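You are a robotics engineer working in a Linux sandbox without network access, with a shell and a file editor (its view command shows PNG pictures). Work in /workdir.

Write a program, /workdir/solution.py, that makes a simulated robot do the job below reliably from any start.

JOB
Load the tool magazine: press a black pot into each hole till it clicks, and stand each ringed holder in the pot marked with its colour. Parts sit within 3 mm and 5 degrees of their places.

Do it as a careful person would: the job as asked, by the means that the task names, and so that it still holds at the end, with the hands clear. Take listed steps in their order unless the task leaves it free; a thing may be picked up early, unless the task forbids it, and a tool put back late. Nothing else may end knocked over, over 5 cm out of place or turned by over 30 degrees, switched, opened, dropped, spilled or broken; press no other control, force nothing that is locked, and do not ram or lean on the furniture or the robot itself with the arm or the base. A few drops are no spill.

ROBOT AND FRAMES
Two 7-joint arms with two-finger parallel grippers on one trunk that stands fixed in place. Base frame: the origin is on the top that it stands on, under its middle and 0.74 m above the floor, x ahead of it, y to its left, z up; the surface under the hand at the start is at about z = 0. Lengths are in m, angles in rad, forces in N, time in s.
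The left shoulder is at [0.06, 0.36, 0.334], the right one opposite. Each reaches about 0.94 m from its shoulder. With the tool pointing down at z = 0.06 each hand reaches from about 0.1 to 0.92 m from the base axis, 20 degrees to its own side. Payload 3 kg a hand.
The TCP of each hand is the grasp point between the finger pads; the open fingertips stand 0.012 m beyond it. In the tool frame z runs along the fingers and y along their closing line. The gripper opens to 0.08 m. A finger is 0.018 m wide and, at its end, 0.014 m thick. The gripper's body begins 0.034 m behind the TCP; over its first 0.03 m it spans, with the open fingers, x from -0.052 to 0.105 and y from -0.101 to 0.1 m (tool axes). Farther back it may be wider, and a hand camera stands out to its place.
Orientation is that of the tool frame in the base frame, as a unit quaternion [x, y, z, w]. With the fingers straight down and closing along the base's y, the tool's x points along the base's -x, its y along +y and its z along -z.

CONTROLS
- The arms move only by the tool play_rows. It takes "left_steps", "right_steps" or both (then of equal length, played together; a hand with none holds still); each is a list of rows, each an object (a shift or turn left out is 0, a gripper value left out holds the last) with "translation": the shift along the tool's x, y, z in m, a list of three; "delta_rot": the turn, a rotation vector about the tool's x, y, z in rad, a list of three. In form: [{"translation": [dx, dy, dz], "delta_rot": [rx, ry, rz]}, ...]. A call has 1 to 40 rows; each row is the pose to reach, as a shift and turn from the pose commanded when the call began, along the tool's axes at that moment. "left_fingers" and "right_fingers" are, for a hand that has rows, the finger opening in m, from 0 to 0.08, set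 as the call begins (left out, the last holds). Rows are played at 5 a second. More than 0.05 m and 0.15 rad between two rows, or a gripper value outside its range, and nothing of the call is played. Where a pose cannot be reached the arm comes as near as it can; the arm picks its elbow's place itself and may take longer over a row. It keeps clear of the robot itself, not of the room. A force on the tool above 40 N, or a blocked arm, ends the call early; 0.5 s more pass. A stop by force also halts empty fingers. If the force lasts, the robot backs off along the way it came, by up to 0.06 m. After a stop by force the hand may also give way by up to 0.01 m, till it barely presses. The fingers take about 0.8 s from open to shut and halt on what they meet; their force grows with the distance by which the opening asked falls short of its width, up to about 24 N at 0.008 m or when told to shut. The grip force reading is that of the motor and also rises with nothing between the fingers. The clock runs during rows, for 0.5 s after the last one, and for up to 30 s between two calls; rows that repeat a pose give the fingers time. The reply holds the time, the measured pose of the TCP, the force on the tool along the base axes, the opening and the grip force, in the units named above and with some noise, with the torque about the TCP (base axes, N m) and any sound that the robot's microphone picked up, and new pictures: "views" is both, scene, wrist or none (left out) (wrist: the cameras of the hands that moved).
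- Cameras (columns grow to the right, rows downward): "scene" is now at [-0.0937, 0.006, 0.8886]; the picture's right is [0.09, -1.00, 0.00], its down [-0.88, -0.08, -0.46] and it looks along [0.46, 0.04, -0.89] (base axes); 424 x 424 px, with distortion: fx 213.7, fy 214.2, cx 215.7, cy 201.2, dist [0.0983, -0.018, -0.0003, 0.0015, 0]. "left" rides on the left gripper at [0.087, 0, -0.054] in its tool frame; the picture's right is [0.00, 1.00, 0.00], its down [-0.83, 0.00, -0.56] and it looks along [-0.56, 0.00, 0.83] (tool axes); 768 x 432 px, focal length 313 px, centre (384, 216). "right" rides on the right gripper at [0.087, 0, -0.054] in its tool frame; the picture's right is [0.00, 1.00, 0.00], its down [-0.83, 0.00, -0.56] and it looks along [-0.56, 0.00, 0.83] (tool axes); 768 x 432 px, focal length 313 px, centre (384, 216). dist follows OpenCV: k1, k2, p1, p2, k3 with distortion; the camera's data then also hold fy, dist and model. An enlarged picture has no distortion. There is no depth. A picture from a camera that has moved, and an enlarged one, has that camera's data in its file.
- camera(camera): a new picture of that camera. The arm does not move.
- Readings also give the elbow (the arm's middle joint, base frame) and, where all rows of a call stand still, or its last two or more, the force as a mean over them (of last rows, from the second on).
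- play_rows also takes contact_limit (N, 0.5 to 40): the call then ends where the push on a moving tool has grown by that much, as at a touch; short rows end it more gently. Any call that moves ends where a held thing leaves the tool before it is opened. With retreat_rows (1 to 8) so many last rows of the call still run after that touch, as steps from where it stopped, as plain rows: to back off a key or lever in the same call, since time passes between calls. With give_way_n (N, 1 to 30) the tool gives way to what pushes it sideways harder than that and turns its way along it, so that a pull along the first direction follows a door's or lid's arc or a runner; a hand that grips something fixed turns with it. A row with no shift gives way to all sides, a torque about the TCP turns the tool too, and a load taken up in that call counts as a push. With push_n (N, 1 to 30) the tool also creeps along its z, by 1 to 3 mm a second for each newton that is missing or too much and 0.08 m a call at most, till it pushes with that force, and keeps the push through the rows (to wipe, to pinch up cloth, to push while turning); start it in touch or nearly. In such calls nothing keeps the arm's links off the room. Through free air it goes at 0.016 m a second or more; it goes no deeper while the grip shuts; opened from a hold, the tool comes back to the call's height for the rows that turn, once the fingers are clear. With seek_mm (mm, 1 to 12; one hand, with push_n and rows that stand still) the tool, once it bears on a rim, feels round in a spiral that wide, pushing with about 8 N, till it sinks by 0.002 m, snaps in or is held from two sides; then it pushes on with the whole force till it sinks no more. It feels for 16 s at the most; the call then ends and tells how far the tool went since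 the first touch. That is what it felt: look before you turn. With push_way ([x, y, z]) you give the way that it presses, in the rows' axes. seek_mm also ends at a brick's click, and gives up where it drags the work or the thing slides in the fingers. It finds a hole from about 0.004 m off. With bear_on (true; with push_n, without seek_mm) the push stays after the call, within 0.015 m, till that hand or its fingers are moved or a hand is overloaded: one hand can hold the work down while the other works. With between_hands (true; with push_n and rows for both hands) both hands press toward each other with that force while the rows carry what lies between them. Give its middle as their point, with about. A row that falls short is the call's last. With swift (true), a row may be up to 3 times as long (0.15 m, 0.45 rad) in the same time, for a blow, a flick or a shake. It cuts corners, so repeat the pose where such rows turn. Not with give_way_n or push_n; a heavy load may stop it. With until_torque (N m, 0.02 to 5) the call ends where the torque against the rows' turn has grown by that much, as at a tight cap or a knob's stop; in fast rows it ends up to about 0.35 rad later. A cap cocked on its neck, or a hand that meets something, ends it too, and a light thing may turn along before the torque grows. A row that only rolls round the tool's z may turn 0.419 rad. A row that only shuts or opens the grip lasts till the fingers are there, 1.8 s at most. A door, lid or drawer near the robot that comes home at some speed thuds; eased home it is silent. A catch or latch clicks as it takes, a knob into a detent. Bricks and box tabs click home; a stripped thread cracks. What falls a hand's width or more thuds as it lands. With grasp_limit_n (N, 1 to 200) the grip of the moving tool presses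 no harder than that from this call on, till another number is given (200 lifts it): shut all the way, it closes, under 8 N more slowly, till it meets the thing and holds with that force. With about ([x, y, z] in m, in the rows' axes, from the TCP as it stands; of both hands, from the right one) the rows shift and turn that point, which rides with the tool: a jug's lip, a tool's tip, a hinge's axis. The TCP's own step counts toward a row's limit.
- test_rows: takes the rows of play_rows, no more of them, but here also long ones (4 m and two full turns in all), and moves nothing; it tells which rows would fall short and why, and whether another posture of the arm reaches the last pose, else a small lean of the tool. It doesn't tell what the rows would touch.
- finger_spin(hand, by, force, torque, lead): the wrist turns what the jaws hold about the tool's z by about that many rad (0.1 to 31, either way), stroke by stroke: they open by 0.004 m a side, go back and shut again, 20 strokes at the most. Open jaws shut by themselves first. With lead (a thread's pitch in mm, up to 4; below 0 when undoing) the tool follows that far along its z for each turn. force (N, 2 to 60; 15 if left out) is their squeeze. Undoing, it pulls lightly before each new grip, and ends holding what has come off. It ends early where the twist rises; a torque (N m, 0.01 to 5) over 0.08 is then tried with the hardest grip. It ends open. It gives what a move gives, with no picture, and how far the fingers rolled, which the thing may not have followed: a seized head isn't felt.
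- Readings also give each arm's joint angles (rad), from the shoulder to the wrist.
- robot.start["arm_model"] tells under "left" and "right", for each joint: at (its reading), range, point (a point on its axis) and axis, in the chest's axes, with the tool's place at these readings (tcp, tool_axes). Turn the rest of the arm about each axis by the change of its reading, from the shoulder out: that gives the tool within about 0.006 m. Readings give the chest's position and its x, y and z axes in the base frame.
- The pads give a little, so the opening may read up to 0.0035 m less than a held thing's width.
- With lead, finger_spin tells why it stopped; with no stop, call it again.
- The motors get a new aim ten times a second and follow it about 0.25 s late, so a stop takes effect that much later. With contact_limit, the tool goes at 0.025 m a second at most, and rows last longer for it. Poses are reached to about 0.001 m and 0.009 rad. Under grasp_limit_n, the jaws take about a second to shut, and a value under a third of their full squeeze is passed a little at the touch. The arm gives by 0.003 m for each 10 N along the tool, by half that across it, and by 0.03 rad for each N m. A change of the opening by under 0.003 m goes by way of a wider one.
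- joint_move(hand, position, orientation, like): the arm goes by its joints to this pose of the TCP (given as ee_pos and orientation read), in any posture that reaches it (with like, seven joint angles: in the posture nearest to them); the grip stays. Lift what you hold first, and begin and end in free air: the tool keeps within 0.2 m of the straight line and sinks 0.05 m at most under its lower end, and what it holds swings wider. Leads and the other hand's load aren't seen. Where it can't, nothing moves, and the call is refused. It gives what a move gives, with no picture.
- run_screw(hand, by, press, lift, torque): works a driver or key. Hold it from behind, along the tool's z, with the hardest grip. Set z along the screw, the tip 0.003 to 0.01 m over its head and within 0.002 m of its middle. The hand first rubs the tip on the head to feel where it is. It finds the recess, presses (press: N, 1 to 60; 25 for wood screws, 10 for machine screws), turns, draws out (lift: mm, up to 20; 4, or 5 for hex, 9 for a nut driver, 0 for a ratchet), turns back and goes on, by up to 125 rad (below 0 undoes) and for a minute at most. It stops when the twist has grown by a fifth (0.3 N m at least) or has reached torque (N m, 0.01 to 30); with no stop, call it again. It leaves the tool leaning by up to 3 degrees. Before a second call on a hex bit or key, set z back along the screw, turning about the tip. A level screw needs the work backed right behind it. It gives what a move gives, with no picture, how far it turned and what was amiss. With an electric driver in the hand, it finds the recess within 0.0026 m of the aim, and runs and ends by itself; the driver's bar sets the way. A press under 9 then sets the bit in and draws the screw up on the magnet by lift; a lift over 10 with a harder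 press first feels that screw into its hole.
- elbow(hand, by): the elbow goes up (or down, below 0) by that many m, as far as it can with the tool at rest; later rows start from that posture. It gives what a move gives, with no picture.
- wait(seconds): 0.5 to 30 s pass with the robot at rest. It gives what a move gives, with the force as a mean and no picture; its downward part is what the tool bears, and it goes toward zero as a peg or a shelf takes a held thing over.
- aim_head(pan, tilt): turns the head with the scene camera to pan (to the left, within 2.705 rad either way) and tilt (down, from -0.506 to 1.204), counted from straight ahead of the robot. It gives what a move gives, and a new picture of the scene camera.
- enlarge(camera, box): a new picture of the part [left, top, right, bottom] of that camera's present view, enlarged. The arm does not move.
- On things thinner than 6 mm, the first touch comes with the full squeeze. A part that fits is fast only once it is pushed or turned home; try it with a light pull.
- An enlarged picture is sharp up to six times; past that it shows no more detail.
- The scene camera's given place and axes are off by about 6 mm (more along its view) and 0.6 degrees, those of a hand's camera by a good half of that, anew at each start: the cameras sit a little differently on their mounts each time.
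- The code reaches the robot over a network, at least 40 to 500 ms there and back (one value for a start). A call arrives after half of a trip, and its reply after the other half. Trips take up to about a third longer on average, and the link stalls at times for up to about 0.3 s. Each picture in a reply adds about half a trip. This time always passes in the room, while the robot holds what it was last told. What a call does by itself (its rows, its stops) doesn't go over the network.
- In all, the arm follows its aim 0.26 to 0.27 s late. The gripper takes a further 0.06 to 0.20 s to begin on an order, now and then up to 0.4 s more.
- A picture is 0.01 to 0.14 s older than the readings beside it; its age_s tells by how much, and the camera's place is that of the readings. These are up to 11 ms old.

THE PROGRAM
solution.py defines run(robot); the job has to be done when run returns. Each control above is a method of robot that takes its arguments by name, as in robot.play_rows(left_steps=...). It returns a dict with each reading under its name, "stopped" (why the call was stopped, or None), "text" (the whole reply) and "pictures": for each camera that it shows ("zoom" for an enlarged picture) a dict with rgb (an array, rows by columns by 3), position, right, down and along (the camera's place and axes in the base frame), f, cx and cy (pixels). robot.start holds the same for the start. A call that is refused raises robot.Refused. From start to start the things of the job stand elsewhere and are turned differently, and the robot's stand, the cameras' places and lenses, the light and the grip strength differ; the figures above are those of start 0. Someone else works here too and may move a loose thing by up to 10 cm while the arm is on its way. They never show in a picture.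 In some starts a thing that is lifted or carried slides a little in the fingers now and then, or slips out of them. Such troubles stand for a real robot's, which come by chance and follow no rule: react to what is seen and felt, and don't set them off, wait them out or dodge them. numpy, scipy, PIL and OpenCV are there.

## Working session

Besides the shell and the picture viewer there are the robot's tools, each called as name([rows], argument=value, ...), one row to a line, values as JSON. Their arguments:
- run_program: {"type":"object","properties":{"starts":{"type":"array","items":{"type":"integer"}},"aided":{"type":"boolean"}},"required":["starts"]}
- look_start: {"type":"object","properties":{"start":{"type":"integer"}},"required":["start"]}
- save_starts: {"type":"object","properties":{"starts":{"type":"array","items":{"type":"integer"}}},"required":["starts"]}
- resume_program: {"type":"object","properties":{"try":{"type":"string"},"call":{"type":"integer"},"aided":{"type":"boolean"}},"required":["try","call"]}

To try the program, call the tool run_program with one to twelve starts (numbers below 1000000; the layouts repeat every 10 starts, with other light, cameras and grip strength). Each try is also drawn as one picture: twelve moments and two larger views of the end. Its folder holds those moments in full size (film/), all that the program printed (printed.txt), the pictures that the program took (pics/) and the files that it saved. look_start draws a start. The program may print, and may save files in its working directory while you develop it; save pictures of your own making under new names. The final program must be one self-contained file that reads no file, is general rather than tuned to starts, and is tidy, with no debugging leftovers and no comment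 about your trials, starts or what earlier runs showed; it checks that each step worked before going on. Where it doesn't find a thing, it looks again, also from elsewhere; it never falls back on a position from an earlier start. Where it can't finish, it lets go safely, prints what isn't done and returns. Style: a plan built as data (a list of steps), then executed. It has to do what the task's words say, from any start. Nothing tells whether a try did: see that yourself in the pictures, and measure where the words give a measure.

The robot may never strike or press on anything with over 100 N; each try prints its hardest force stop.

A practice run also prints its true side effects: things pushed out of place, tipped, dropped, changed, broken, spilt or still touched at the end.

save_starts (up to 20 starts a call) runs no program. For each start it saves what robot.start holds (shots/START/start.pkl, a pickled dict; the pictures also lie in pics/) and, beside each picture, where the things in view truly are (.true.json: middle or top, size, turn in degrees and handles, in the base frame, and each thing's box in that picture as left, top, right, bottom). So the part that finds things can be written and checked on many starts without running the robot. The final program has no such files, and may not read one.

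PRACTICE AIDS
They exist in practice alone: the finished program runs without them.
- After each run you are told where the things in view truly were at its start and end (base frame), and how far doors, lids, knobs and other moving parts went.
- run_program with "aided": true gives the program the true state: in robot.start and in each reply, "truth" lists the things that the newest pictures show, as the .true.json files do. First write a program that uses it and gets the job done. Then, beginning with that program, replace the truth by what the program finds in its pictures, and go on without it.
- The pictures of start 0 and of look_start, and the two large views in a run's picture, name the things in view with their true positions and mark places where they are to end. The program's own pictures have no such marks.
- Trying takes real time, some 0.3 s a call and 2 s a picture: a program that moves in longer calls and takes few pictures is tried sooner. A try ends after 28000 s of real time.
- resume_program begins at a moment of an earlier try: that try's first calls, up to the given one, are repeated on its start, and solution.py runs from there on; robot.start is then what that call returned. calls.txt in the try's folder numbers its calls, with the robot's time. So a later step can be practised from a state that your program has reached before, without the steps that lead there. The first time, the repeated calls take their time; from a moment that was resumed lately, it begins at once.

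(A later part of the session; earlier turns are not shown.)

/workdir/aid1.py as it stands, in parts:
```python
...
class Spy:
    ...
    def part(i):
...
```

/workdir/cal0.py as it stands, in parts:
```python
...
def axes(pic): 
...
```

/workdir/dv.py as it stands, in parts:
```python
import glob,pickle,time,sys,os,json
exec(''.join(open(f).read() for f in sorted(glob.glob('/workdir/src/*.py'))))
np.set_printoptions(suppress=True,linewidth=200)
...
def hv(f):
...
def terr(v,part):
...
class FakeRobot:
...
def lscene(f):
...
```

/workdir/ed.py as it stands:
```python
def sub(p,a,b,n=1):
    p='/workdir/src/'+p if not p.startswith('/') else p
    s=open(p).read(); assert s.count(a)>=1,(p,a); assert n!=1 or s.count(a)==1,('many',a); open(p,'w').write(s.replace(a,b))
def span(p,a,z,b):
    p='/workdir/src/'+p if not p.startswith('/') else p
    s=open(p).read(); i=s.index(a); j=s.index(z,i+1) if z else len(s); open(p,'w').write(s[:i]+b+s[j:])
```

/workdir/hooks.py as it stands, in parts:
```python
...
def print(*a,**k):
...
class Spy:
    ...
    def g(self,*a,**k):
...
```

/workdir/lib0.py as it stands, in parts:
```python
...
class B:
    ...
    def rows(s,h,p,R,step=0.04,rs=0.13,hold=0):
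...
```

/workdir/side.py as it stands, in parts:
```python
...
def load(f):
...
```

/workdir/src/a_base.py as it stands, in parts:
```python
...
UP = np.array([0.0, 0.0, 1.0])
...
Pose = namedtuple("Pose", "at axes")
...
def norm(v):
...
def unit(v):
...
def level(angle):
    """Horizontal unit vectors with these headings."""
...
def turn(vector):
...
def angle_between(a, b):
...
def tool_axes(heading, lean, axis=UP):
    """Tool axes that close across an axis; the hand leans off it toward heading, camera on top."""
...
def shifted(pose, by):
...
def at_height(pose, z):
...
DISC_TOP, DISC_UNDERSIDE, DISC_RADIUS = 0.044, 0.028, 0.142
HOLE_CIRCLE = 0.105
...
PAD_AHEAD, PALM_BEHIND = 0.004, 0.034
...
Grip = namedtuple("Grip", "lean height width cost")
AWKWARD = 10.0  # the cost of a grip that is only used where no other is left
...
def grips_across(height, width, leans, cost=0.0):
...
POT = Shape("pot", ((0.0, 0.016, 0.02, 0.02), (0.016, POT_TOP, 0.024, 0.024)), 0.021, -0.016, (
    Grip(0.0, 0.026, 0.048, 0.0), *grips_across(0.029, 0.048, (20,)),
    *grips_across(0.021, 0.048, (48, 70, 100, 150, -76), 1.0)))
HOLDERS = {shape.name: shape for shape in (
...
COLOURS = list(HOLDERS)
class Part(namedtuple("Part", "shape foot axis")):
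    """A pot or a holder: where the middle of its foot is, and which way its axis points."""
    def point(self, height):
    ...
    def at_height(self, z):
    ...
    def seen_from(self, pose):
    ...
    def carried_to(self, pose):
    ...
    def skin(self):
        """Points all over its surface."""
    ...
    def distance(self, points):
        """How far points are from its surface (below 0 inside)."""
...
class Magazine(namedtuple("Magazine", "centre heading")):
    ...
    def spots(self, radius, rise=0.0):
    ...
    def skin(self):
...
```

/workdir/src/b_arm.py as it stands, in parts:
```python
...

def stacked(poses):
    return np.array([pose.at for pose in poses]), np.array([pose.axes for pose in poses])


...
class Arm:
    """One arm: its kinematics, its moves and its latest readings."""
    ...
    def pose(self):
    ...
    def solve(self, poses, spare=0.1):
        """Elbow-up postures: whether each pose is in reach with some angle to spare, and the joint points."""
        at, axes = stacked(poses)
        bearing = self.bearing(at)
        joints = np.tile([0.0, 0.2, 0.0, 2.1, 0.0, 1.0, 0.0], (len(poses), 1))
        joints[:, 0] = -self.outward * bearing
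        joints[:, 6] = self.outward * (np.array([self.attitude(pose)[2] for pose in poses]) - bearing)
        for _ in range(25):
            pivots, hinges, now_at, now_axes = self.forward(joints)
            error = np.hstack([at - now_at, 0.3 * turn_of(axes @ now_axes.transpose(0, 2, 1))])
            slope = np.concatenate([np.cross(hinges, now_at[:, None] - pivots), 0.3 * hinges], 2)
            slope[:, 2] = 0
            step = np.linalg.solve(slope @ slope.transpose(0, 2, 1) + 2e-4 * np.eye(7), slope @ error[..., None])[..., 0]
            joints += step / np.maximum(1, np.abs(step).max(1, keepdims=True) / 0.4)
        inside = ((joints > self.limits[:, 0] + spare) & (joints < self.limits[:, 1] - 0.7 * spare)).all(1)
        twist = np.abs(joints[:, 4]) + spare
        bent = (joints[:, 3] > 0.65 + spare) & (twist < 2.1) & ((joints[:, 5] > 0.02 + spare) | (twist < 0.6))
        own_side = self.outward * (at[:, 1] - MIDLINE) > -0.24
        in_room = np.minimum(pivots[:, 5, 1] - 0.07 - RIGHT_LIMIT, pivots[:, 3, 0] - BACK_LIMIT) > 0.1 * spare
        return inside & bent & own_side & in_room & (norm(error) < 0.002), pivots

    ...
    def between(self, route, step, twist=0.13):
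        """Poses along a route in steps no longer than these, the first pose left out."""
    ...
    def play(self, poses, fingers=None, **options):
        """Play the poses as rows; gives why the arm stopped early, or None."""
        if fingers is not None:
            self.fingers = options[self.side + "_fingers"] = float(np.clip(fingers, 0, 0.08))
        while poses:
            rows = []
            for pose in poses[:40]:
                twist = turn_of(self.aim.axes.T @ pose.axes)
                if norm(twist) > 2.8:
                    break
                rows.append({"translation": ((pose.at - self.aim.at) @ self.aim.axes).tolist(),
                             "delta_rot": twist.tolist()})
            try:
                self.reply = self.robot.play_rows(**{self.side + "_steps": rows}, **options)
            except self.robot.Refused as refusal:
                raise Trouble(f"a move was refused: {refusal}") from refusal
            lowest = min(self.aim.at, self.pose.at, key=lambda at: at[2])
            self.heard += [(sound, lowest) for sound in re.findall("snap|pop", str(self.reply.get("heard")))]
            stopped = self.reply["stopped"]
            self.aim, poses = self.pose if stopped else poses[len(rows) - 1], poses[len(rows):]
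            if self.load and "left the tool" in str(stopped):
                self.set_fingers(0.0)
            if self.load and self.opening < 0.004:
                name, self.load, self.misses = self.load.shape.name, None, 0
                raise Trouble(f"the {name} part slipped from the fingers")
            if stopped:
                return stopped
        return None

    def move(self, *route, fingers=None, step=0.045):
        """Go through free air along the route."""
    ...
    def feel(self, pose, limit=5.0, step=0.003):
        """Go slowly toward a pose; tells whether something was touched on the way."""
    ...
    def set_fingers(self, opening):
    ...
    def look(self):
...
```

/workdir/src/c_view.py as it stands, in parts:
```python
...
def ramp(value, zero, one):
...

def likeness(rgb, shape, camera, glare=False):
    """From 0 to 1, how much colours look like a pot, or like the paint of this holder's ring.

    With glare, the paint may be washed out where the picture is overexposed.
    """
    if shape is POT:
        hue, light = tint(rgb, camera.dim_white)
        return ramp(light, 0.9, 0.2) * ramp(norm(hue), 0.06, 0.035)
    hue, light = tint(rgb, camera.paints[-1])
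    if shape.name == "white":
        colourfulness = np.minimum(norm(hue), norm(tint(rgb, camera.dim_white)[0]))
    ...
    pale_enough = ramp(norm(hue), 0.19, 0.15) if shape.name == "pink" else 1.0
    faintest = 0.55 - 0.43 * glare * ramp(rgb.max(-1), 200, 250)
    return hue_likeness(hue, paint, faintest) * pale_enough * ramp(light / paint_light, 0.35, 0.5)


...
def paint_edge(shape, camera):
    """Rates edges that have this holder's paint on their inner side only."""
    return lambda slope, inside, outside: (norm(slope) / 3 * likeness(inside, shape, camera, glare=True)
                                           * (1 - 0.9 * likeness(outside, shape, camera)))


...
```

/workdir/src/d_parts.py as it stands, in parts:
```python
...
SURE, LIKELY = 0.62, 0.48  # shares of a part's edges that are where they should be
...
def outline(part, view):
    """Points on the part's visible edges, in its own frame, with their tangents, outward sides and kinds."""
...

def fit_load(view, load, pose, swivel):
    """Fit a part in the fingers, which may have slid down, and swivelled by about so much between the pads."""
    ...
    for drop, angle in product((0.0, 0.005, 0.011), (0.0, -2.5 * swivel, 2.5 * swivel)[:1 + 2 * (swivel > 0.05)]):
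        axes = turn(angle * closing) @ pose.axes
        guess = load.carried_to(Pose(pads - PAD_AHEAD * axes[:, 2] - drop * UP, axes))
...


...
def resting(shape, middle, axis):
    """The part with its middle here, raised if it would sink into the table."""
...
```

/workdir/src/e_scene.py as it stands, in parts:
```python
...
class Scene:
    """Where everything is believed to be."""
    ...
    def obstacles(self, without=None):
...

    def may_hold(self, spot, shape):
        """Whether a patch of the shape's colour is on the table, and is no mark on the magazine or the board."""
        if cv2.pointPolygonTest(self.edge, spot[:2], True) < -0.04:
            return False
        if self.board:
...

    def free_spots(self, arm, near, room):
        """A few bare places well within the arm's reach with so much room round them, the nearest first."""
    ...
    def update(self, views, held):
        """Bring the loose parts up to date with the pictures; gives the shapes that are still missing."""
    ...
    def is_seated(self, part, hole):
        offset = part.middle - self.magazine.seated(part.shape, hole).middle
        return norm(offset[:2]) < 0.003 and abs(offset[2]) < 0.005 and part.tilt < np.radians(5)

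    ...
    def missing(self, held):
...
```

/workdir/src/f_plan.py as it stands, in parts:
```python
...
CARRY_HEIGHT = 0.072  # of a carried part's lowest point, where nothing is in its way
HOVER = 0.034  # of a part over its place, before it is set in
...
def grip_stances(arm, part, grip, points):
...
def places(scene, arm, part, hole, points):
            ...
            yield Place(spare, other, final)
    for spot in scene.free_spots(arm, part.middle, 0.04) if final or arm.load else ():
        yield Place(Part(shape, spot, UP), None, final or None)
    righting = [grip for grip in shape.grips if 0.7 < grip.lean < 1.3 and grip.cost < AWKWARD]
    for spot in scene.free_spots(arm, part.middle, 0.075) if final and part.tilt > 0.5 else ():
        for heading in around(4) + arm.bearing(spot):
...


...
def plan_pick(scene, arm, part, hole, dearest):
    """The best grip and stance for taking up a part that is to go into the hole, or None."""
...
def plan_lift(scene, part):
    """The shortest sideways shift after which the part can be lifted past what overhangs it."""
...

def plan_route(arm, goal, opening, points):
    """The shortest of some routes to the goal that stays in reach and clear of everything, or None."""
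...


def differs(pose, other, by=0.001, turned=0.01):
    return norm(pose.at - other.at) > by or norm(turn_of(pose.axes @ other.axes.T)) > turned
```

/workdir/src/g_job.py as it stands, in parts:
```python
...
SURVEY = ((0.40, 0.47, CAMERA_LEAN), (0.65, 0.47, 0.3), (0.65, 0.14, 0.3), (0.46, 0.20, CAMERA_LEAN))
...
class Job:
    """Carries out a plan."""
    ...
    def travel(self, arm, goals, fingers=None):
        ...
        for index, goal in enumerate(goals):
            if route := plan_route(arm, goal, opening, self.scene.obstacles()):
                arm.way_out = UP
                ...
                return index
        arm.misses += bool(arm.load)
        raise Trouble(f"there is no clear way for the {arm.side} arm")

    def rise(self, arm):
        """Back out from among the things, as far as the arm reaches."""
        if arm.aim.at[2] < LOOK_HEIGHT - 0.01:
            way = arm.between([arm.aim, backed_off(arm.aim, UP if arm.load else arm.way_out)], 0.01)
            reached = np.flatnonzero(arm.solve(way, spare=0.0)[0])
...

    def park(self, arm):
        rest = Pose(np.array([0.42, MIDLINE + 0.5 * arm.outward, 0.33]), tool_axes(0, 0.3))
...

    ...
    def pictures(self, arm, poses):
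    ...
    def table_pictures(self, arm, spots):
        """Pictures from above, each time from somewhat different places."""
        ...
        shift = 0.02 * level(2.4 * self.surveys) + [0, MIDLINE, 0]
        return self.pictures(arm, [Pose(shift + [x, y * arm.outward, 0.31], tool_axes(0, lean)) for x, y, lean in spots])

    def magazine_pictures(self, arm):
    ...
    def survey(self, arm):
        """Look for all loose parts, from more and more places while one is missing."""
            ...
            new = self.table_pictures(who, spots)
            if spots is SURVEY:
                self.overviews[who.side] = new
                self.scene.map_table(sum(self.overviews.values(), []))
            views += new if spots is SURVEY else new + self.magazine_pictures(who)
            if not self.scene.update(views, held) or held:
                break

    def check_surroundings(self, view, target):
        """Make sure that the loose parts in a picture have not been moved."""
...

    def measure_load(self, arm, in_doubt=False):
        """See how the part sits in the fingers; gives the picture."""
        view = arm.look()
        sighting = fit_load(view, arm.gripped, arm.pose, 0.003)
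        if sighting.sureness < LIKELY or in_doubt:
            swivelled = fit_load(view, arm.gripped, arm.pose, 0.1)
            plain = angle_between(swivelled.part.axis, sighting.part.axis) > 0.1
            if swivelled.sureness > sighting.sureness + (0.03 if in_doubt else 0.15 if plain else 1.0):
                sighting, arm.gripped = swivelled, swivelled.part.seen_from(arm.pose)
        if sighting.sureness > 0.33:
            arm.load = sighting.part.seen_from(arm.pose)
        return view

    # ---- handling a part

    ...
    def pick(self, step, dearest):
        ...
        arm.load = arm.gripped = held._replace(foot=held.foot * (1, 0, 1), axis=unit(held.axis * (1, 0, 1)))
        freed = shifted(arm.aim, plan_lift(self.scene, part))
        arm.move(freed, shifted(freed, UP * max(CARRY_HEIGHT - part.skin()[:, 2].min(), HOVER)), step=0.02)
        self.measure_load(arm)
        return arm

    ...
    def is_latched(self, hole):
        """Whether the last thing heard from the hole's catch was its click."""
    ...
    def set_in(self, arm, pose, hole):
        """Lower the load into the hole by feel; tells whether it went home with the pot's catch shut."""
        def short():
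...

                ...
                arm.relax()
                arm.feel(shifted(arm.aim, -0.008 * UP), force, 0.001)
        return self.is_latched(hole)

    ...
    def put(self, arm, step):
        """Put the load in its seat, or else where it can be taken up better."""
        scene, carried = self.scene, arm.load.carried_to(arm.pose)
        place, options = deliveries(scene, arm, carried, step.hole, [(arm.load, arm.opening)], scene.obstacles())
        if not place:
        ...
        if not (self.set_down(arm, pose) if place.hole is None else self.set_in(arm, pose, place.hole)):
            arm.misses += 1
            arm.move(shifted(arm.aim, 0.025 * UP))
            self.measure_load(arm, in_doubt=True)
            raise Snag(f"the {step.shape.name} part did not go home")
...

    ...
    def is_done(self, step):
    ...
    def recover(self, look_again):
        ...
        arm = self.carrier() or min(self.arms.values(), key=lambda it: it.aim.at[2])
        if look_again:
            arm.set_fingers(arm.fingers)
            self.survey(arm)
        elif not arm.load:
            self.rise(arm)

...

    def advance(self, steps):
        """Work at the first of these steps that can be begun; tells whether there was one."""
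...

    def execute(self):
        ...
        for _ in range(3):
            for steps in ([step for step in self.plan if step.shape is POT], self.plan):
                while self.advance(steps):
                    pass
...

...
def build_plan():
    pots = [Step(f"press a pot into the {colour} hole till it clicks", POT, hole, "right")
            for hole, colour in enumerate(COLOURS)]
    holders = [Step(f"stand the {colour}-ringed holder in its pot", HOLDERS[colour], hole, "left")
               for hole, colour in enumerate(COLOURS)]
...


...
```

```bash
cd /workdir && python3 - <<'E'
from ed import *
# posture
sub('b_arm.py','''        bent = (joints[:, 3] > 0.65 + spare) & (twist < 2.1) & ((joints[:, 5] > 0.02 + spare) | (twist < 0.6))
''','''        steady = (joints[:, 5] > 0.02 + spare) | ((twist < 0.6) & (joints[:, 3] < 2.65 - spare))
        bent = (joints[:, 3] > 0.65 + spare) & (twist < 2.1)
''')
sub('b_arm.py','inside & bent & own_side','inside & steady & bent & own_side')
sub('b_arm.py','self.opening < 0.004','self.opening < 0.0018')
sub('b_arm.py','''def stacked(poses):''','''def fills(load, opening):
    """Whether a part, given in the tool frame, is as wide between the pads as the fingers are open."""
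    pad = product(np.linspace(-0.008, 0.008, 5), [opening / 2], np.linspace(-0.004, 0.011, 5))
    return abs(load.distance(np.array(list(pad))).min()) < 0.0025


def stacked(poses):''')
# paint in shade
sub('c_view.py','''def likeness(rgb, shape, camera, glare=False):''','''def likeness(rgb, shape, camera, lenient=False):''')
sub('c_view.py','With glare, the paint may be washed out where the picture is overexposed.','With lenient, the paint may be washed out where the picture is overexposed, or be in deep shade.')
sub('c_view.py','0.43 * glare *','0.43 * lenient *')
sub('c_view.py','ramp(light / paint_light, 0.35, 0.5)','ramp(light / paint_light + 0.2 * lenient, 0.35, 0.5)')
sub('c_view.py','glare=True','lenient=True')
sub('a_base.py','Grip(0.0, 0.026, 0.048, 0.0)','Grip(0.0, 0.0267, 0.048, 0.0)')
span('d_parts.py','def fit_load(','        axes = turn(angle * closing)','''def fit_load(view, load, pose, opening, swivel):
    """Fit a part in the fingers, which may have slid down, and swivelled by about so much between the pads."""
    closing, pads = pose.axes[:, 1], pose.at + PAD_AHEAD * pose.axes[:, 2]
    drops = [drop for drop in np.arange(0, 0.1, 0.0055)
             if fills(load._replace(foot=(load.foot - drop * pose.axes[2]) * (1, 0, 1)), opening)] or [0.0]
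    from_above, options = load.axis[2] < -0.9, []
    for drop, angle in product(drops, (0.0, -2.5 * swivel, 2.5 * swivel)[:1 + 2 * (swivel > 0.05)]):
''')
sub('e_scene.py','norm(offset[:2]) < 0.003 and','norm(offset[:2]) < 0.005 and')
sub('e_scene.py','''    def may_hold(self, spot, shape):''','''    def inland(self, spot):
        """How far a spot is inside the table's outline."""
        return cv2.pointPolygonTest(self.edge, spot[:2], True)

    def may_hold(self, spot, shape):''')
sub('e_scene.py','if cv2.pointPolygonTest(self.edge, spot[:2], True) < -0.04:','if self.inland(spot) < -0.04:')
span('g_job.py','    def measure_load(','    # ---- handling a part','''    def measure_load(self, arm, in_doubt=False):
        """See how the part sits in the fingers; gives the picture."""
        view = arm.look()
        sighting = fit_load(view, arm.gripped, arm.pose, arm.opening, 0.003)
        if sighting.sureness < LIKELY or in_doubt:
            swivelled = fit_load(view, arm.gripped, arm.pose, arm.opening, 0.1)
            plain = angle_between(swivelled.part.axis, sighting.part.axis) > 0.1
            if swivelled.sureness > sighting.sureness + (0.03 if in_doubt else 0.15 if plain else 1.0):
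                sighting, arm.gripped = swivelled, swivelled.part.seen_from(arm.pose)
        if sighting.sureness > 0.33 or not fills(arm.load, arm.opening):
            arm.load = sighting.part.seen_from(arm.pose)
        return view

''')
E
sed -i 's/if fills(load._replace(foot=(load.foot - drop \* pose.axes\[2\]) \* (1, 0, 1)), opening)\]/if fills(load._replace(foot=load.foot - drop * pose.axes[2]), opening)]/' src/d_parts.py
python3 - <<'E'
import sys; sys.path.insert(0,'/workdir')
from ed import *
span('b_arm.py','def fills(','def stacked','''def fills(load, opening):
    """Whether a part, given in the tool frame, is as wide between the pads as the fingers are open."""
    middle = load.point((PAD_AHEAD * UP - load.foot) @ load.axis)[1]
    pad = product(np.linspace(-0.008, 0.008, 5), [middle + opening / 2], np.linspace(-0.004, 0.011, 5))
    return abs(load.distance(np.array(list(pad))).min()) < 0.0025


''')
E
cat > t24.py <<'E'
exec(open('dv.py').read())
# load fits on all hook pictures with a load
E=[];t0=time.time()
for R in sys.argv[1:]:
    for f in sorted(glob.glob(f'runs/{R}/0*.pkl')):
        d=pickle.load(open(f,'rb'))
        if not d['held'] or not d.get('gripped'): continue
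        v=hv(f[:-4]+'.png'); g=Part(v.held.shape,*d['gripped'])
        drops=[x for x in np.arange(0,.1,.0055) if fills(g._replace(foot=g.foot-x*v.pose.axes[2]),d['opening'])]
        s=fit_load(v,g,v.pose,d['opening'],.003); e,t=terr(v,s.part)
        if e is not None: E.append(e)
        if not drops or drops[0]>0 or len(drops)>5 or s.sureness<.45 or (e is not None and np.abs(e).max()>.003): print(R,v.name,g.shape.name,g.axis.round(1),d['opening'],np.round(drops,3)[[0,-1]] if drops else None,round(s.sureness,2),None if e is None else (e*1000).round(1),t)
E=np.array(E); print(len(E),(E.std(0)*1000).round(2),round(time.time()-t0))
E
python3 t24.py 014_start29 014_start25 014_start33 014_start28
```

```text
014_start29 0278 green [ 0.7 -0.  -0.7] 0.0119 [0.049 0.088] 0.59 [ 0.2 -0.1 -9. ] 0
014_start29 0283 green [ 0.7 -0.  -0.7] 0.0118 [0.044 0.066] 0.36 [-9.  -2.2 -2.8] 7
014_start29 0285 green [ 0.7 -0.  -0.7] 0.0118 [0.033 0.038] 0.15 None None
014_start29 0287 green [ 0.7 -0.  -0.7] 0.0118 [0.033 0.038] 0.21 None None
014_start29 0289 green [ 0.7 -0.  -0.7] 0.0118 [0.044 0.06 ] 0.3 [-11.5   0.6  20.7] 8
014_start29 0294 green [ 0.7 -0.  -0.7] 0.0118 [0.044 0.06 ] 0.36 [-8.6 -1.7 14.3] 6
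014_start29 0412 green [ 0.9 -0.  -0.3] 0.0236 [0.    0.011] 0.22 [ 1.1 -0.  -5.2] 58
014_start28 0305 purple [ 0.7  0.  -0.7] 0.0392 [0.    0.022] 0.71 [-0.5  0.4  3.3] 1
014_start28 0361 blue [ 0.7  0.  -0.7] 0.0395 [0.    0.022] 0.6 [ 0.4  0.3 -3.1] 0
147 [1.58 0.76 2.45] 8
```

```bash
cd /workdir && python3 - <<'E'
from ed import *
span('f_plan.py','def plan_route(','def differs','''def exposure(scene, arm, route):
    """A cost for carrying a load high up and close to the table's edge."""
    at = stacked([route[0], *arm.between(route, 0.03, np.pi)])[0]
    nearness = np.exp(-np.array([scene.inland(spot) for spot in at[1:]]) / 0.04)
    return 50 * (norm(np.diff(at, axis=0)) * at[1:, 2] * nearness).sum()


def plan_route(scene, arm, goal, opening):
    """The best of some routes to the goal that stays in reach and clear of everything, or None."""
    start, points, routes = arm.aim, scene.obstacles(), []
    low, high = sorted((start.at[2], goal.at[2]))
    for z in (high, low, *(z for z in (high + 0.03, high + 0.07, high + 0.115, 0.3) if high < z <= 0.3)):
        first, last = at_height(start, z), at_height(goal, z)
        line = arm.between([first, last], 0.02)
        middle, aside = line[len(line) // 2], unit(np.cross(UP, last.at - first.at))
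        home = np.array([0.52, 0.22 * arm.outward, z])
        detours = [[], *([shifted(middle, by * aside)] for by in (-0.06, 0.06, -0.13, 0.13)),
                   *([Pose(at, start.axes), Pose(at, goal.axes)] for at in (middle.at, first.at, last.at, home))]
        for detour in detours:
            route = [start, first, *detour, last, goal]
            cost = norm(np.diff(stacked(route)[0], axis=0)).sum() + 0.03 * len(detour) + 2 * abs(z - high)
            routes.append((cost + exposure(scene, arm, route) if arm.load else cost, route))
    routes.sort(key=lambda option: option[0])
    for margin, (_, route) in product((0.012, 0.004), routes):
        gaps = arm.gaps([start, *arm.between(route, 0.015, 0.1)], opening, points, arm.load, spare=0.0)
        easing = 0.001 * (np.arange(len(gaps)) - 2)
        wanted = np.minimum(margin, np.minimum(max(gaps[0], 0.002) + easing, gaps[-1] + easing[::-1]))
        coming_into_reach = np.cumprod(gaps == -1) * (easing < 0.003) > 0
        if gaps[-1] > 0 and ((gaps >= wanted) | coming_into_reach).all():
            corners = [pose for before, pose in zip(route, route[1:]) if differs(pose, before) and differs(pose, goal)]
            return [*corners, goal]
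    return None


''')
sub('g_job.py','plan_route(arm, goal, opening, self.scene.obstacles())','plan_route(self.scene, arm, goal, opening)')
sub('g_job.py','''        arm.misses += bool(arm.load)
''','')
sub('g_job.py','''            arm.misses += 1
            arm.move(shifted(arm.aim, 0.025 * UP))
''','''            self.lift(arm)
''')
sub('g_job.py','''    def park(self, arm):''','''    def lift(self, arm, slide=np.zeros(3)):
        """Slide the load so far and raise it to the height at which it is carried."""
        freed = shifted(arm.aim, slide)
        rise = CARRY_HEIGHT - arm.load.carried_to(freed).skin()[:, 2].min()
        if rise > 0.012:
            arm.move(freed, shifted(freed, rise * UP), step=0.02)

    def park(self, arm):''')
sub('g_job.py','''        freed = shifted(arm.aim, plan_lift(self.scene, part))
        arm.move(freed, shifted(freed, UP * max(CARRY_HEIGHT - part.skin()[:, 2].min(), HOVER)), step=0.02)
''','''        self.lift(arm, plan_lift(self.scene, part))
''')
sub('g_job.py','''        scene, carried = self.scene, arm.load.carried_to(arm.pose)
''','''        self.lift(arm)
        scene, carried = self.scene, arm.load.carried_to(arm.pose)
''')
sub('g_job.py','''        return self.pictures(arm, [Pose(shift + [x, y * arm.outward, 0.31], tool_axes(0, lean)) for x, y, lean in spots])
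''','''        farthest = 0.52 if arm.load else np.inf
        return self.pictures(arm, [Pose(shift + [min(x, farthest), y * arm.outward, 0.31], tool_axes(0, lean))
                                   for x, y, lean in spots])
''')
sub('g_job.py','''            if spots is SURVEY:
                self.overviews''','''            if spots is SURVEY and not held:
                self.overviews''')
sub('g_job.py','''            if not self.scene.update(views, held) or held:
                break
''','''            if not self.scene.update(views, held) or held:
                return
        self.scene.mirages.clear()
''')
sub('g_job.py','''        """Lower the load into the hole by feel; tells whether it went home with the pot's catch shut."""''','''        """Lower the load into the hole by feel and press till the pot's catch clicks; tells whether it went in."""''')
sub('g_job.py','''                arm.feel(shifted(arm.aim, -0.008 * UP), force, 0.001)
        return self.is_latched(hole)''','''                arm.feel(shifted(arm.aim, -0.008 * UP), force, 0.001)
        return True''')
sub('g_job.py','''        if look_again:
            arm.set_fingers(arm.fingers)
            self.survey(arm)
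''','''        arm.misses += bool(arm.load)
        if look_again:
            arm.set_fingers(arm.fingers)
            if arm.load:
                self.measure_load(arm, in_doubt=True)
            self.survey(arm)
''')
sub('f_plan.py','''    for spot in scene.free_spots(arm, part.middle, 0.04) if final or arm.load else ():
''','''    for spot in scene.free_spots(arm, part.middle, 0.04)[max(arm.misses - 2, 0) % 3:] if final or arm.load else ():
''')
sub('g_job.py','''            for steps in ([step for step in self.plan if step.shape is POT], self.plan):
''','''            for steps in ([step for step in self.plan if step.shape is POT], sorted(self.plan, key=self.nearness)):
''')
sub('g_job.py','''    def advance(self, steps):''','''    def nearness(self, step):
        """Orders the steps so that no part has to be carried past those that are already loaded."""
        return self.scene.magazine.spots(HOLE_CIRCLE)[step.hole, 1] * self.arms[step.side].outward

    def advance(self, steps):''')
E
sed -i 's/def _fl_dummy//' hooks.py
cat > sim.py <<'E'
# dry kinematic simulation of the Job logic (no vision), with random drops
exec(open('/workdir/dv.py').read())
import builtins,copy
RUNS={0:'014_start20',1:'011_start1',2:'011_start2',3:'014_start33',4:'012_start24',5:'014_start25',6:'014_start36',7:'012_start27',8:'014_start28',9:'014_start29'}
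class Dry:
    Refused=KeyError
    def __init__(s,L,seed,pd):
        s.start=FakeRobot(L).start; s.r=dict(s.start); s.rng=np.random.default_rng(seed); s.pd=pd; s.held=None; s.n=0; s.log=[]; s.expo=[]; s.drops=0
        s.S=lscene(sorted(glob.glob(f'/workdir/runs/{RUNS[L]}/scene*.pk'))[0]); s.S.loose=[p if p.shape is not POT else Part(POT,p.foot,UP) for p in s.S.loose]; s.truth=list(s.S.loose)
    def elbow(s,**k): return s.r
    def drop(s,part):
        S=copy.copy(s.job.scene); S.loose=s.truth; pts=S.obstacles()
        for i in range(300):
            c=part.middle+np.r_[s.rng.normal(size=2)*.05,0]; up=s.rng.random()<(.7 if part.shape is POT else .2)
            if S.inland(c)<.02: continue
            ax=UP if up else level(s.rng.uniform(0,6.3))
            if part.shape is POT and not up: ax=-UP if s.rng.random()<.5 else unit(ax-.17*UP)
            p=resting(part.shape,np.r_[c[:2],0],ax); p=p._replace(foot=p.foot-UP*p.skin()[:,2].min())
            onrack=norm((S.fixtures-np.r_[c[:2],.022])).min()<.007; r=norm((c-S.magazine.centre)[:2])
            p=p._replace(foot=p.foot+UP*(.044 if r<.13 else .022 if onrack else 0))
            if p.distance(pts).min()>-.0005 and S.may_hold(p.middle,POT): break
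        s.truth.append(p); s.drops+=1; s.log.append(f'DROP {p.shape.name} {p.middle.round(3)} {p.axis.round(2)}')
    def play_rows(s,**k):
        side='left' if 'left_steps' in k else 'right'; arm=s.job.arms[side]; rows=k[side+'_steps']; r=s.r=dict(s.r); r['stopped']=None; r['heard']=None; s.n+=1
        if s.n>1500: raise RuntimeError('endless')
        pose=lambda row:Pose(arm.aim.at+arm.aim.axes@row['translation'],arm.aim.axes@turn(row['delta_rot']))
        P=pose(rows[-1]); f=k.get(side+'_fingers')
        if s.held is not None and arm.load:
            if 'contact_limit' in k:
                p=s.held.carried_to(P); M=s.job.scene.magazine
                z=(DISC_TOP+p.shape.seat-p.foot[2]) if norm((M.spots(HOLE_CIRCLE)-p.foot)[:,:2]).min()<.005 else -p.skin()[:,2].min()
                if z>0: P=shifted(P,z*UP); r['stopped']='touch'; r['heard']='snap' if p.shape is POT and p.foot[2]>.012 and p.tilt<.1 else None
            elif f is None and len(rows)>6:
                Q=[s.held.carried_to(pose(x)) for x in rows]
                if Q[0].shape is not POT: s.expo+=[(s.job.scene.inland(q.middle),q.skin()[:,2].min()) for q in Q]
                if s.rng.random()<s.pd:
                    i=s.rng.integers(len(rows)); P=pose(rows[i]); s.drop(Q[i]); s.held=None; r[side+'_opening']=0.; r['stopped']='left the tool'
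        if f is not None:
            if f==0 and s.held is None:
                c=[p for p in s.truth if p.distance(P.at+.004*P.axes[:,2])<.006]
                r[side+'_opening']=0.
                if c:
                    s.held=c[0].seen_from(P); s.truth=[p for p in s.truth if p is not c[0]]; r[side+'_opening']=s.width
            elif f>0:
                if s.held is not None and r[side+'_opening']<.06 and f<.079: s.truth.append(s.held.carried_to(P)); s.held=None
                r[side+'_opening']=f
        r[side+'_ee_pos']=P.at; r[side+'_orientation']=Rotation.from_matrix(P.axes).as_quat(); r[side+'_force']=[0,0,0]
        return r
class DJob(Job):
    def calibrate(j,arm): j.scene=j.robot.S; j.table_pictures(arm,SURVEY); j.magazine_pictures(arm)
    def check_surroundings(j,*a): pass
    def measure(j,part,views):
        j.scene.loose=[p for p in j.scene.loose if p is not part]+[part]; return part
    def measure_load(j,*a,**k): pass
    def inspect(j): j.magazine_pictures(j.arms['left'])
    def choose(j,step,d):
        r=Job.choose(j,step,d); j.robot.log.append(f'pick {step.shape.name} {r[0].side} lean {np.degrees(r[2].lean):.0f} h {r[2].height:.3f} cost {r[3].cost:.1f}'); j.robot.width=r[2].width; return r
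    def line_up(j,arm,place):
        j.robot.log.append(f'put {place.hole} tilt {place.part.tilt:.1f}'); return Job.line_up(j,arm,place)
class NoView:
    def hide(s,p): pass
Arm.look=lambda s:NoView(); Arm.raise_elbow=lambda s:None; Scene.map_table=lambda s,v:None; Scene.refit_magazine=lambda *a:True
def one(a):
    L,seed,pd=a; R=Dry(L,seed,pd); t=time.time()
    def upd(S,views,held):
        S.loose=[p for p in R.truth if not any(sh is p.shape and S.is_seated(p,h) for sh,h in S.loaded)]; return S.missing(held)
    Scene.update=upd
    globals()['print']=lambda *x:R.log.append(' '.join(map(str,x)))
    j=R.job=DJob(R,build_plan())
    for st in (j.execute,j.finish):
        try: st()
        except Trouble as e: R.log.append('STOP '+str(e))
        except Exception as e:
            import traceback; R.log.append('CRASH '+traceback.format_exc()[-500:]); break
    und=[s.shape.name for s in j.plan if not j.is_done(s)]; S=j.scene
    open(f'/workdir/sim/{L}_{seed}.txt','w').write('\n'.join(R.log))
    pickle.dump((tuple(S.magazine),S.board and tuple(S.board),S.bare,S.edge,S.fixtures,[(p.shape.name,p.foot,p.axis) for p in S.loose],[(a.name,b) for a,b in S.loaded]),open(f'/workdir/sim/{L}_{seed}.pk','wb'))
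    e=np.array(R.expo)
    return L,seed,und,R.drops,sum(l.startswith('pick') for l in R.log),[l for l in R.log if l[:4] in('STOP','CRAS','Once') or (l[:3]=='Try' and 'slipped' not in l)],round(time.time()-t),(len(e),int((e[:,0]<.06).sum()),int((e[:,1]>.1).sum())),[(p.middle.round(3).tolist(),p.axis.round(1).tolist()) for p in S.loose]
if __name__=='__main__':
    from multiprocessing import Pool
    os.makedirs('/workdir/sim',exist_ok=True); pd=float(sys.argv[1]); seeds=eval(sys.argv[2]); Ls=eval(sys.argv[3]) if len(sys.argv)>3 else range(10)
    with Pool(os.cpu_count()) as P: res=P.map(one,[(L,s,pd) for s in seeds for L in Ls],1)
    for r in res:
        if pd==0 or r[2] or r[5]: builtins.print(*r[:5],Counter(x[-60:] if x[:4]!='CRAS' else x for x in r[5]) or '',*r[6:])
    builtins.print('runs',len(res),'drops',sum(r[3] for r in res),'failed',sum(bool(r[2]) for r in res))
E
nproc; export OMP_NUM_THREADS=1 OPENBLAS_NUM_THREADS=1; time python3 sim.py 0 '[0]'
```

```text
2
0 0 [] 0 18  20 (153, 5, 20) []
1 0 [] 0 18  23 (137, 8, 53) []
2 0 [] 0 18  21 (142, 5, 0) []
3 0 [] 0 19  22 (154, 4, 0) []
4 0 [] 0 18  22 (139, 4, 0) []
5 0 [] 0 18  22 (145, 9, 16) []
6 0 [] 0 19  23 (173, 4, 16) []
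7 0 [] 0 18  23 (146, 2, 37) []
8 0 [] 0 18  23 (142, 3, 22) []
9 0 [] 0 19  26 (147, 2, 0) []
runs 10 drops 0 failed 0
real	1m55.970s
user	3m39.108s
sys	0m0.449s
```

```bash
cd /workdir && export OMP_NUM_THREADS=1 OPENBLAS_NUM_THREADS=1; for L in 0 1 7 9; do tail -n +19 sim/${L}_0.txt | sed 's/ tilt 0.0//; s/left //; s/stand the//; s/-ringed holder in its pot (there is no room for the hand)//' | tr '\n' ';' | cut -c1-900; echo; done; (timeout 570 python3 sim.py 0.25 '[1,2]' 2>&1 | cut -c1-600)
```

```text
pick pink lean 0 h 0.066 cost 0.4;put 7;pick blue lean 0 h 0.080 cost 0.0;put 6;pick white lean 62 h 0.037 cost 0.2;put 8;pick orange lean 0 h 0.076 cost 0.0;put 5;pick red lean 48 h 0.037 cost 0.9;put 0;pick green lean 48 h 0.037 cost 0.0;put 4;pick teal lean 0 h 0.078 cost 0.0;put 1;pick purple lean 0 h 0.092 cost 0.0;put 3;pick yellow lean 0 h 0.069 cost 0.0;put 2

pick pink lean 0 h 0.066 cost 0.0;put 7;pick blue lean 54 h 0.037 cost 0.0;put 6;pick white lean 0 h 0.064 cost 0.0;put 8;pick orange lean 48 h 0.037 cost 0.5;put 5;pick red lean 0 h 0.078 cost 0.0;put 0;pick green lean 48 h 0.037 cost 0.3;put 4;pick teal lean 0 h 0.078 cost 0.0;put 1;pick purple lean 0 h 0.092 cost 0.0;put 3;pick yellow lean 0 h 0.069 cost 0.0;put 2

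pick pink lean 0 h 0.066 cost 0.0;put 7;pick blue lean 54 h 0.037 cost 0.0;put 6;pick white lean 0 h 0.064 cost 0.0;put 8;pick orange lean 48 h 0.037 cost 0.5;put 5;pick red lean 0 h 0.078 cost 0.0;put 0;pick green lean 0 h 0.080 cost 0.0;put 4;pick teal lean 48 h 0.037 cost 0.0;put 1;pick purple lean 0 h 0.092 cost 0.0;put 3;pick yellow lean 0 h 0.069 cost 0.0;put 2

pick pink lean 0 h 0.066 cost 0.0;put 7;pick blue lean 0 h 0.080 cost 0.0;put 6;Putting off:  white.;pick orange lean 0 h 0.076 cost 0.0;put 5;Putting off:  white.;pick red lean 0 h 0.078 cost 0.0;put 0;pick white lean 48 h 0.037 cost 0.0;put 1;pick white lean 0 h 0.064 cost 0.0;put 8;pick green lean 48 h 0.037 cost 0.0;put 4;pick teal lean 0 h 0.078 cost 0.0;put 1;pick purple lean 0 h 0.092 cost 0.0;put 3;pick yellow lean 0 h 0.069 cost 0.0;put 2

0 1 ['pot', 'white'] 3 19  27 (154, 5, 0) [([0.203, 0.351, 0.043], [0.0, 0.0, 1.0]), ([0.438, -0.11, 0.021], [0.0, 0.0, 1.0])]
1 1 ['pot', 'white'] 2 18  29 (113, 8, 53) [([0.638, 0.551, 0.044], [0.0, 0.0, 1.0]), ([0.508, -0.052, 0.021], [0.0, 0.0, 1.0])]
2 1 ['pot', 'white'] 4 21  33 (213, 5, 0) [([0.361, 0.339, 0.043], [0.0, 0.0, 1.0]), ([0.495, -0.049, 0.021], [0.0, 0.0, 1.0])]
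3 1 ['pot', 'white'] 4 22  34 (218, 4, 0) [([0.347, 0.498, 0.043], [0.0, 0.0, 1.0]), ([0.508, -0.052, 0.021], [0.0, 0.0, 1.0])]
4 1 ['pot', 'white'] 3 19  28 (124, 3, 0) [([0.674, 0.503, 0.045], [0.0, 0.0, 1.0]), ([0.485, -0.053, 0.021], [0.0, 0.0, 1.0])]
5 1 ['pot', 'white'] 3 19  29 (142, 6, 16) [([0.688, 0.386, 0.044], [0.0, 0.0, 1.0]), ([0.495, -0.053, 0.021], [0.0, 0.0, 1.0])]
6 1 ['pot', 'yellow', 'white'] 4 20  30 (188, 2, 16) [([0.687, 0.493, 0.043], [0.0, 0.0, 1.0]), ([0.498, -0.062, 0.021], [0.0, 0.0, 1.0]), ([0.419, 0.279, 0.02], [0.0, -1.0, 0.0])]
7 1 ['pot', 'white'] 3 19  29 (132, 2, 37) [([0.655, 0.507, 0.043], [0.0, 0.0, 1.0]), ([0.501, -0.049, 0.021], [0.0, 0.0, 1.0])]
8 1 ['pot', 'white'] 3 19  28 (144, 2, 22) [([0.684, 0.284, 0.043], [0.0, 0.0, 1.0]), ([0.508, -0.052, 0.021], [0.0, 0.0, 1.0])]
9 1 ['pot', 'white'] 3 19  28 (132, 2, 0) [([0.331, 0.405, 0.043], [0.0, 0.0, 1.0]), ([0.509, -0.051, 0.021], [0.0, 0.0, 1.0])]
0 2 ['pot', 'white'] 4 29  37 (161, 5, 24) [([0.203, 0.351, 0.043], [0.0, 0.0, 1.0]), ([0.524, -0.42, 0.024], [1.0, -0.1, -0.2])]
8 2 ['pot', 'green', 'white'] 4 21  35 (218, 2, 87) [([0.684, 0.284, 0.043], [0.0, 0.0, 1.0]), ([0.605, -0.081, 0.005], [-0.0, -0.0, -1.0]), ([0.661, 0.18, 0.02], [1.0, -0.1, 0.0])]
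9 2 ['pot', 'white'] 5 21  27 (180, 2, 31) [([0.331, 0.405, 0.043], [0.0, 0.0, 1.0]), ([0.596, -0.094, 0.005], [-0.0, -0.0, -1.0])]
runs 20 drops 73 failed 13
```

```bash
cd /workdir; for f in 9_2 0_2 6_1; do echo "== $f"; grep -v "^pick pot right lean 0\|^put [0-9]" sim/$f.txt | sed 's/ tilt 0.0//; s/stand the//; s/-ringed holder in its pot//; s/(there is no room for the hand)//; s/till it clicks//' | uniq | grep -A30 "DROP pot" | cut -c1-90 | head -14; done
```

```text
== 9_2
DROP pot [ 0.487 -0.034  0.065] [0. 0. 1.]
Trying again: press a pot into the purple hole  (the pot part slipped from the fingers).
DROP pot [ 0.596 -0.094  0.005] [-0. -0. -1.]
Trying again: press a pot into the white hole  (the pot part slipped from the fingers).
Putting off: press a pot into the white hole  .
pick pink left lean 0 h 0.066 cost 0.0
Putting off: press a pot into the white hole  .
pick blue left lean 0 h 0.080 cost 0.0
Putting off: press a pot into the white hole  .
pick orange left lean 0 h 0.076 cost 0.0
Putting off: press a pot into the white hole  .
pick red left lean 0 h 0.078 cost 0.0
DROP red [0.544 0.158 0.087] [0. 0. 1.]
Trying again:  red (the red part slipped from the fingers).
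== 0_2
DROP pot [ 0.365 -0.109  0.021] [0. 0. 1.]
Trying again: press a pot into the purple hole  (the pot part slipped from the fingers).
DROP pot [0.355 0.027 0.065] [0. 0. 1.]
Trying again: press a pot into the purple hole  (the pot part slipped from the fingers).
pick pot right lean 20 h 0.029 cost 0.0
DROP pot [ 0.473 -0.237  0.024] [-0.41  0.89 -0.17]
Trying again: press a pot into the white hole  (the pot part slipped from the fingers).
pick pot right lean 100 h 0.021 cost 0.8
put None tilt 1.7
pick pot right lean 70 h 0.021 cost 0.3
put None tilt 1.7
pick pot right lean 70 h 0.021 cost 0.3
put None tilt 1.7
pick pot right lean 70 h 0.021 cost 0.3
== 6_1
DROP pot [0.527 0.185 0.065] [0. 0. 1.]
Trying again: press a pot into the yellow hole  (the pot part slipped from the fingers).
pick pot right lean 20 h 0.029 cost 0.0
DROP pot [ 0.498 -0.062  0.021] [0. 0. 1.]
Trying again: press a pot into the pink hole  (the pot part slipped from the fingers).
Putting off: press a pot into the white hole  .
pick pink left lean 0 h 0.066 cost 0.0
Putting off: press a pot into the white hole  .
pick blue left lean 0 h 0.080 cost 0.0
Putting off: press a pot into the white hole  .
pick orange left lean 48 h 0.037 cost 0.0
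Putting off: press a pot into the white hole  .
pick red left lean 48 h 0.037 cost 0.0
Putting off: press a pot into the white hole  .
```

```bash
cd /workdir && python3 - <<'E'
from ed import *
sub('a_base.py','''    *grips_across(0.021, 0.048, (48, 70, 100, 150, -76), 1.0)))''','''    *grips_across(0.021, 0.048, (48, 54, 70, 100, -76), 1.0), *grips_across(0.009, 0.04, (150, 156), 1.0)))''')
sub('f_plan.py','''    righting = [grip for grip in shape.grips if 0.7 < grip.lean < 1.3 and grip.cost < AWKWARD]''','''    righting = [grip for grip in shape.grips
                if 0.7 < grip.lean < (1.0 if shape is POT else 1.3) and grip.cost < AWKWARD]''')
P='/workdir/sim.py'
sub(P,'default_rng(seed)','default_rng(seed*10+L)')
sub(P,'unit(ax-.17*UP)','unit(ax+.25*UP)')
sub(P,"            if p.distance(pts).min()>-.0005 and","            if not .13<r<.157 and p.distance(pts).min()>-.0005 and")
sub(P,"s.truth.append(s.held.carried_to(P)); s.held=None","s.truth.append(settled(s.held.carried_to(P))); s.held=None")
sub(P,"class Dry:","""def settled(p):
    if p.shape is POT and 1.5<p.tilt<2: return resting(POT,np.r_[p.middle[:2],0],unit(unit(p.axis*(1,1,0))+.25*UP))
    return p
class Dry:""")
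sub(P,"if p is not part]+[part]; return part","if p is not part]+[settled(part)]; return j.scene.loose[-1]")
sub(P,"up=s.rng.random()<(.7 if","up=s.rng.random()<(.4 if")
sub(P,"if s.rng.random()<s.pd:","if s.rng.random()<s.pd and (Q[0].shape is POT)==(MODE=='p'):")
sub(P,"    j=R.job=DJob(R,build_plan())","""    j=R.job=DJob(R,build_plan())
    if MODE=='h':
        R.S.loaded={(POT,h) for h in range(9)}; R.truth=[p for p in R.truth if p.shape is not POT]; j.catches={h:'snap' for h in range(9)}
    if MODE=='p': j.plan=j.plan[:9]""")
sub(P,"import builtins,copy","import builtins,copy\nMODE=os.environ.get('MODE','')")
sub(P,"e=np.array(R.expo)","e=np.array(R.expo+[(1,0)])")
sub(P,"for p in S.loose]\nif","for p in S.loose if p.shape.name in und]\nif")
sub(P,"*r[6:])","r[-1])")
E
export OMP_NUM_THREADS=1 OPENBLAS_NUM_THREADS=1; (MODE=p timeout 570 python3 sim.py 0.25 '[1,2,3,4]' 2>&1 | cut -c1-500)
```

```text
2 1 ['pot'] 3 11  [([0.403, -0.102, 0.024], [0.9, 0.4, 0.2])]
5 1 ['pot'] 2 10  [([0.322, 0.029, 0.024], [0.6, -0.8, 0.2])]
7 1 ['pot'] 5 13  [([0.333, -0.173, 0.005], [-0.0, -0.0, -1.0])]
8 1 ['pot'] 3 12  [([0.406, 0.235, 0.024], [0.8, -0.6, 0.2])]
9 1 ['pot'] 1 19  [([0.423, 0.041, 0.068], [-0.4, 0.9, 0.2])]
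0 2 ['pot'] 2 10  [([0.422, -0.213, 0.005], [-0.0, -0.0, -1.0])]
1 2 ['pot', 'pot'] 4 11  [([0.451, -0.206, 0.005], [-0.0, -0.0, -1.0]), ([0.592, -0.254, 0.005], [-0.0, -0.0, -1.0])]
2 2 ['pot'] 2 11  [([0.623, 0.238, 0.005], [-0.0, -0.0, -1.0])]
4 2 ['pot'] 1 9  [([0.573, -0.124, 0.005], [-0.0, -0.0, -1.0])]
5 2 ['pot', 'pot', 'pot'] 3 9  [([0.639, 0.144, 0.005], [-0.0, -0.0, -1.0]), ([0.661, -0.174, 0.005], [-0.0, -0.0, -1.0]), ([0.602, -0.19, 0.005], [-0.0, -0.0, -1.0])]
6 2 ['pot'] 3 11  [([0.383, -0.255, 0.005], [-0.0, -0.0, -1.0])]
8 2 ['pot'] 5 15  [([0.575, -0.091, 0.024], [0.9, 0.4, 0.2])]
9 2 ['pot', 'pot'] 7 14  [([0.352, -0.148, 0.005], [-0.0, -0.0, -1.0]), ([0.414, -0.074, 0.024], [0.3, 0.9, 0.2])]
0 3 ['pot'] 1 9  [([0.605, 0.041, 0.024], [-0.0, 1.0, 0.2])]
1 3 ['pot', 'pot'] 6 22  [([0.554, 0.136, 0.068], [-0.6, -0.7, 0.2]), ([0.5, 0.153, 0.068], [-0.5, -0.9, 0.2])]
2 3 ['pot', 'pot'] 1 27  [([0.534, -0.36, 0.023], [0.0, 0.0, 1.0]), ([0.599, 0.122, 0.068], [1.0, -0.2, 0.2])]
5 3 ['pot'] 4 12  [([0.645, -0.232, 0.024], [0.8, 0.6, 0.2])]
6 3 ['pot'] 3 11  [([0.501, -0.099, 0.024], [-0.1, 1.0, 0.2])]
1 4 ['pot'] 2 10  [([0.472, -0.108, 0.005], [-0.0, -0.0, -1.0])]
4 4 ['pot'] 3 21  [([0.476, 0.217, 0.068], [0.3, 0.9, 0.2])]
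6 4 ['pot'] 3 11  [([0.669, -0.182, 0.005], [-0.0, -0.0, -1.0])]
7 4 ['pot'] 1 9  [([0.297, -0.216, 0.005], [-0.0, -0.0, -1.0])]
runs 40 drops 104 failed 22
```

```bash
cd /workdir; export OMP_NUM_THREADS=1 OPENBLAS_NUM_THREADS=1; (MODE=h timeout 575 python3 sim.py 0.2 '[5,6,7]' 2>&1 | cut -c1-500)
```

```text
0 5 ['teal'] 1 9  [([0.432, 0.087, 0.064], [1.0, 0.1, 0.0])]
6 5 ['green', 'blue'] 2 10  [([0.486, 0.008, 0.064], [-0.8, -0.6, 0.0]), ([0.328, 0.177, 0.02], [0.3, 0.9, 0.0])]
9 5 ['green', 'white'] 4 12  [([0.511, 0.054, 0.064], [-0.8, 0.5, 0.0]), ([0.377, 0.198, 0.02], [0.8, 0.5, 0.0])]
0 6 ['green'] 5 15  [([0.368, 0.024, 0.064], [-1.0, 0.2, 0.0])]
3 6 ['white'] 3 12  [([0.394, 0.22, 0.02], [0.9, 0.5, 0.0])]
7 6 ['white'] 3 11  [([0.649, 0.237, 0.02], [-0.5, 0.9, 0.0])]
6 7 ['red'] 4 14  [([0.261, 0.369, 0.02], [-0.2, 1.0, 0.0])]
7 7 ['purple'] 3 11  [([0.343, 0.127, 0.02], [0.7, 0.7, 0.0])]
runs 30 drops 63 failed 8
```

```bash
cd /workdir; export OMP_NUM_THREADS=1; cat > t25.py <<'E'
exec(open('dv.py').read())
for a in sys.argv[1:]:
    S=lscene(f'sim/{a}.pk'); R=FakeRobot(int(a[0]))
    for p in S.loose:
        if p.tilt<.3 or (p.shape is not POT and len(S.loaded)<9): continue
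        hole=[h for h in range(9) if (POT,h) not in S.loaded][0] if p.shape is POT else COLOURS.index(p.shape.name)
        pts=S.obstacles(without=p); out=[]
        for side in('left','right'):
            arm=Arm(R,side)
            g={(round(np.degrees(g.lean)),round(g.height*1000)):len(grip_stances(arm,p,g,pts)) for g in p.shape.grips}
            g=[k for k in g if g[k]]
            if g: out.append((side[0],g,len(S.free_spots(arm,p.middle,.04)),len(S.free_spots(arm,p.middle,.075)),bool(plan_pick(S,arm,p,hole,99))))
        print(a,p.shape.name,round(p.tilt,1),str(out).replace(' ',''))
E
python3 t25.py 2_1 5_1 7_1 8_1 9_1 0_2 1_2 4_2 8_2 9_2 0_3 5_3 6_3 0_5 6_5 9_5 0_6 3_6 7_6 6_7 7_7; tail -8 sim/9_1.txt
```

```text
2_1 pot 1.3 [('l',[(70,21),(100,21),(-76,21)],4,4,False),('r',[(70,21),(-76,21)],4,2,False)]
5_1 pot 1.3 []
7_1 pot 3.1 [('r',[(150,9),(156,9)],4,2,False)]
8_1 pot 1.3 []
9_1 pot 1.3 [('l',[(48,21),(54,21),(70,21),(100,21),(-76,21)],4,4,True),('r',[(100,21),(-76,21)],4,1,False)]
0_2 pot 3.1 [('r',[(150,9),(156,9)],4,4,False)]
1_2 pot 3.1 [('r',[(150,9),(156,9)],4,1,False)]
1_2 pot 3.1 [('r',[(150,9),(156,9)],4,1,False)]
4_2 pot 3.1 [('l',[(156,9)],4,4,False),('r',[(150,9),(156,9)],4,2,False)]
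8_2 pot 1.3 [('l',[(70,21),(100,21)],4,4,False),('r',[(70,21),(-76,21)],4,1,False)]
9_2 pot 3.1 [('l',[(150,9),(156,9)],4,4,False),('r',[(150,9),(156,9)],4,1,False)]
9_2 pot 1.3 [('l',[(70,21),(100,21)],4,4,False),('r',[(70,21),(-76,21)],4,1,False)]
0_3 pot 1.3 []
5_3 pot 1.3 [('r',[(70,21),(-76,21)],4,1,False)]
6_3 pot 1.3 [('l',[(70,21),(100,21)],4,4,False),('r',[(100,21),(-76,21)],4,0,False)]
0_5 teal 1.6 []
6_5 blue 1.6 []
6_5 green 1.6 []
9_5 white 1.6 []
9_5 green 1.6 []
0_6 green 1.6 []
3_6 white 1.6 []
7_6 white 1.6 []
6_7 red 1.6 []
7_7 purple 1.6 []
pick pot right lean 0 h 0.027 cost 0.0
put None tilt 0.0
pick pot right lean 0 h 0.027 cost 0.0
put 6 tilt 0.0
pick pot right lean 0 h 0.027 cost 0.0
put 7 tilt 0.0
pick pot right lean 0 h 0.027 cost 0.0
put 8 tilt 0.0
```

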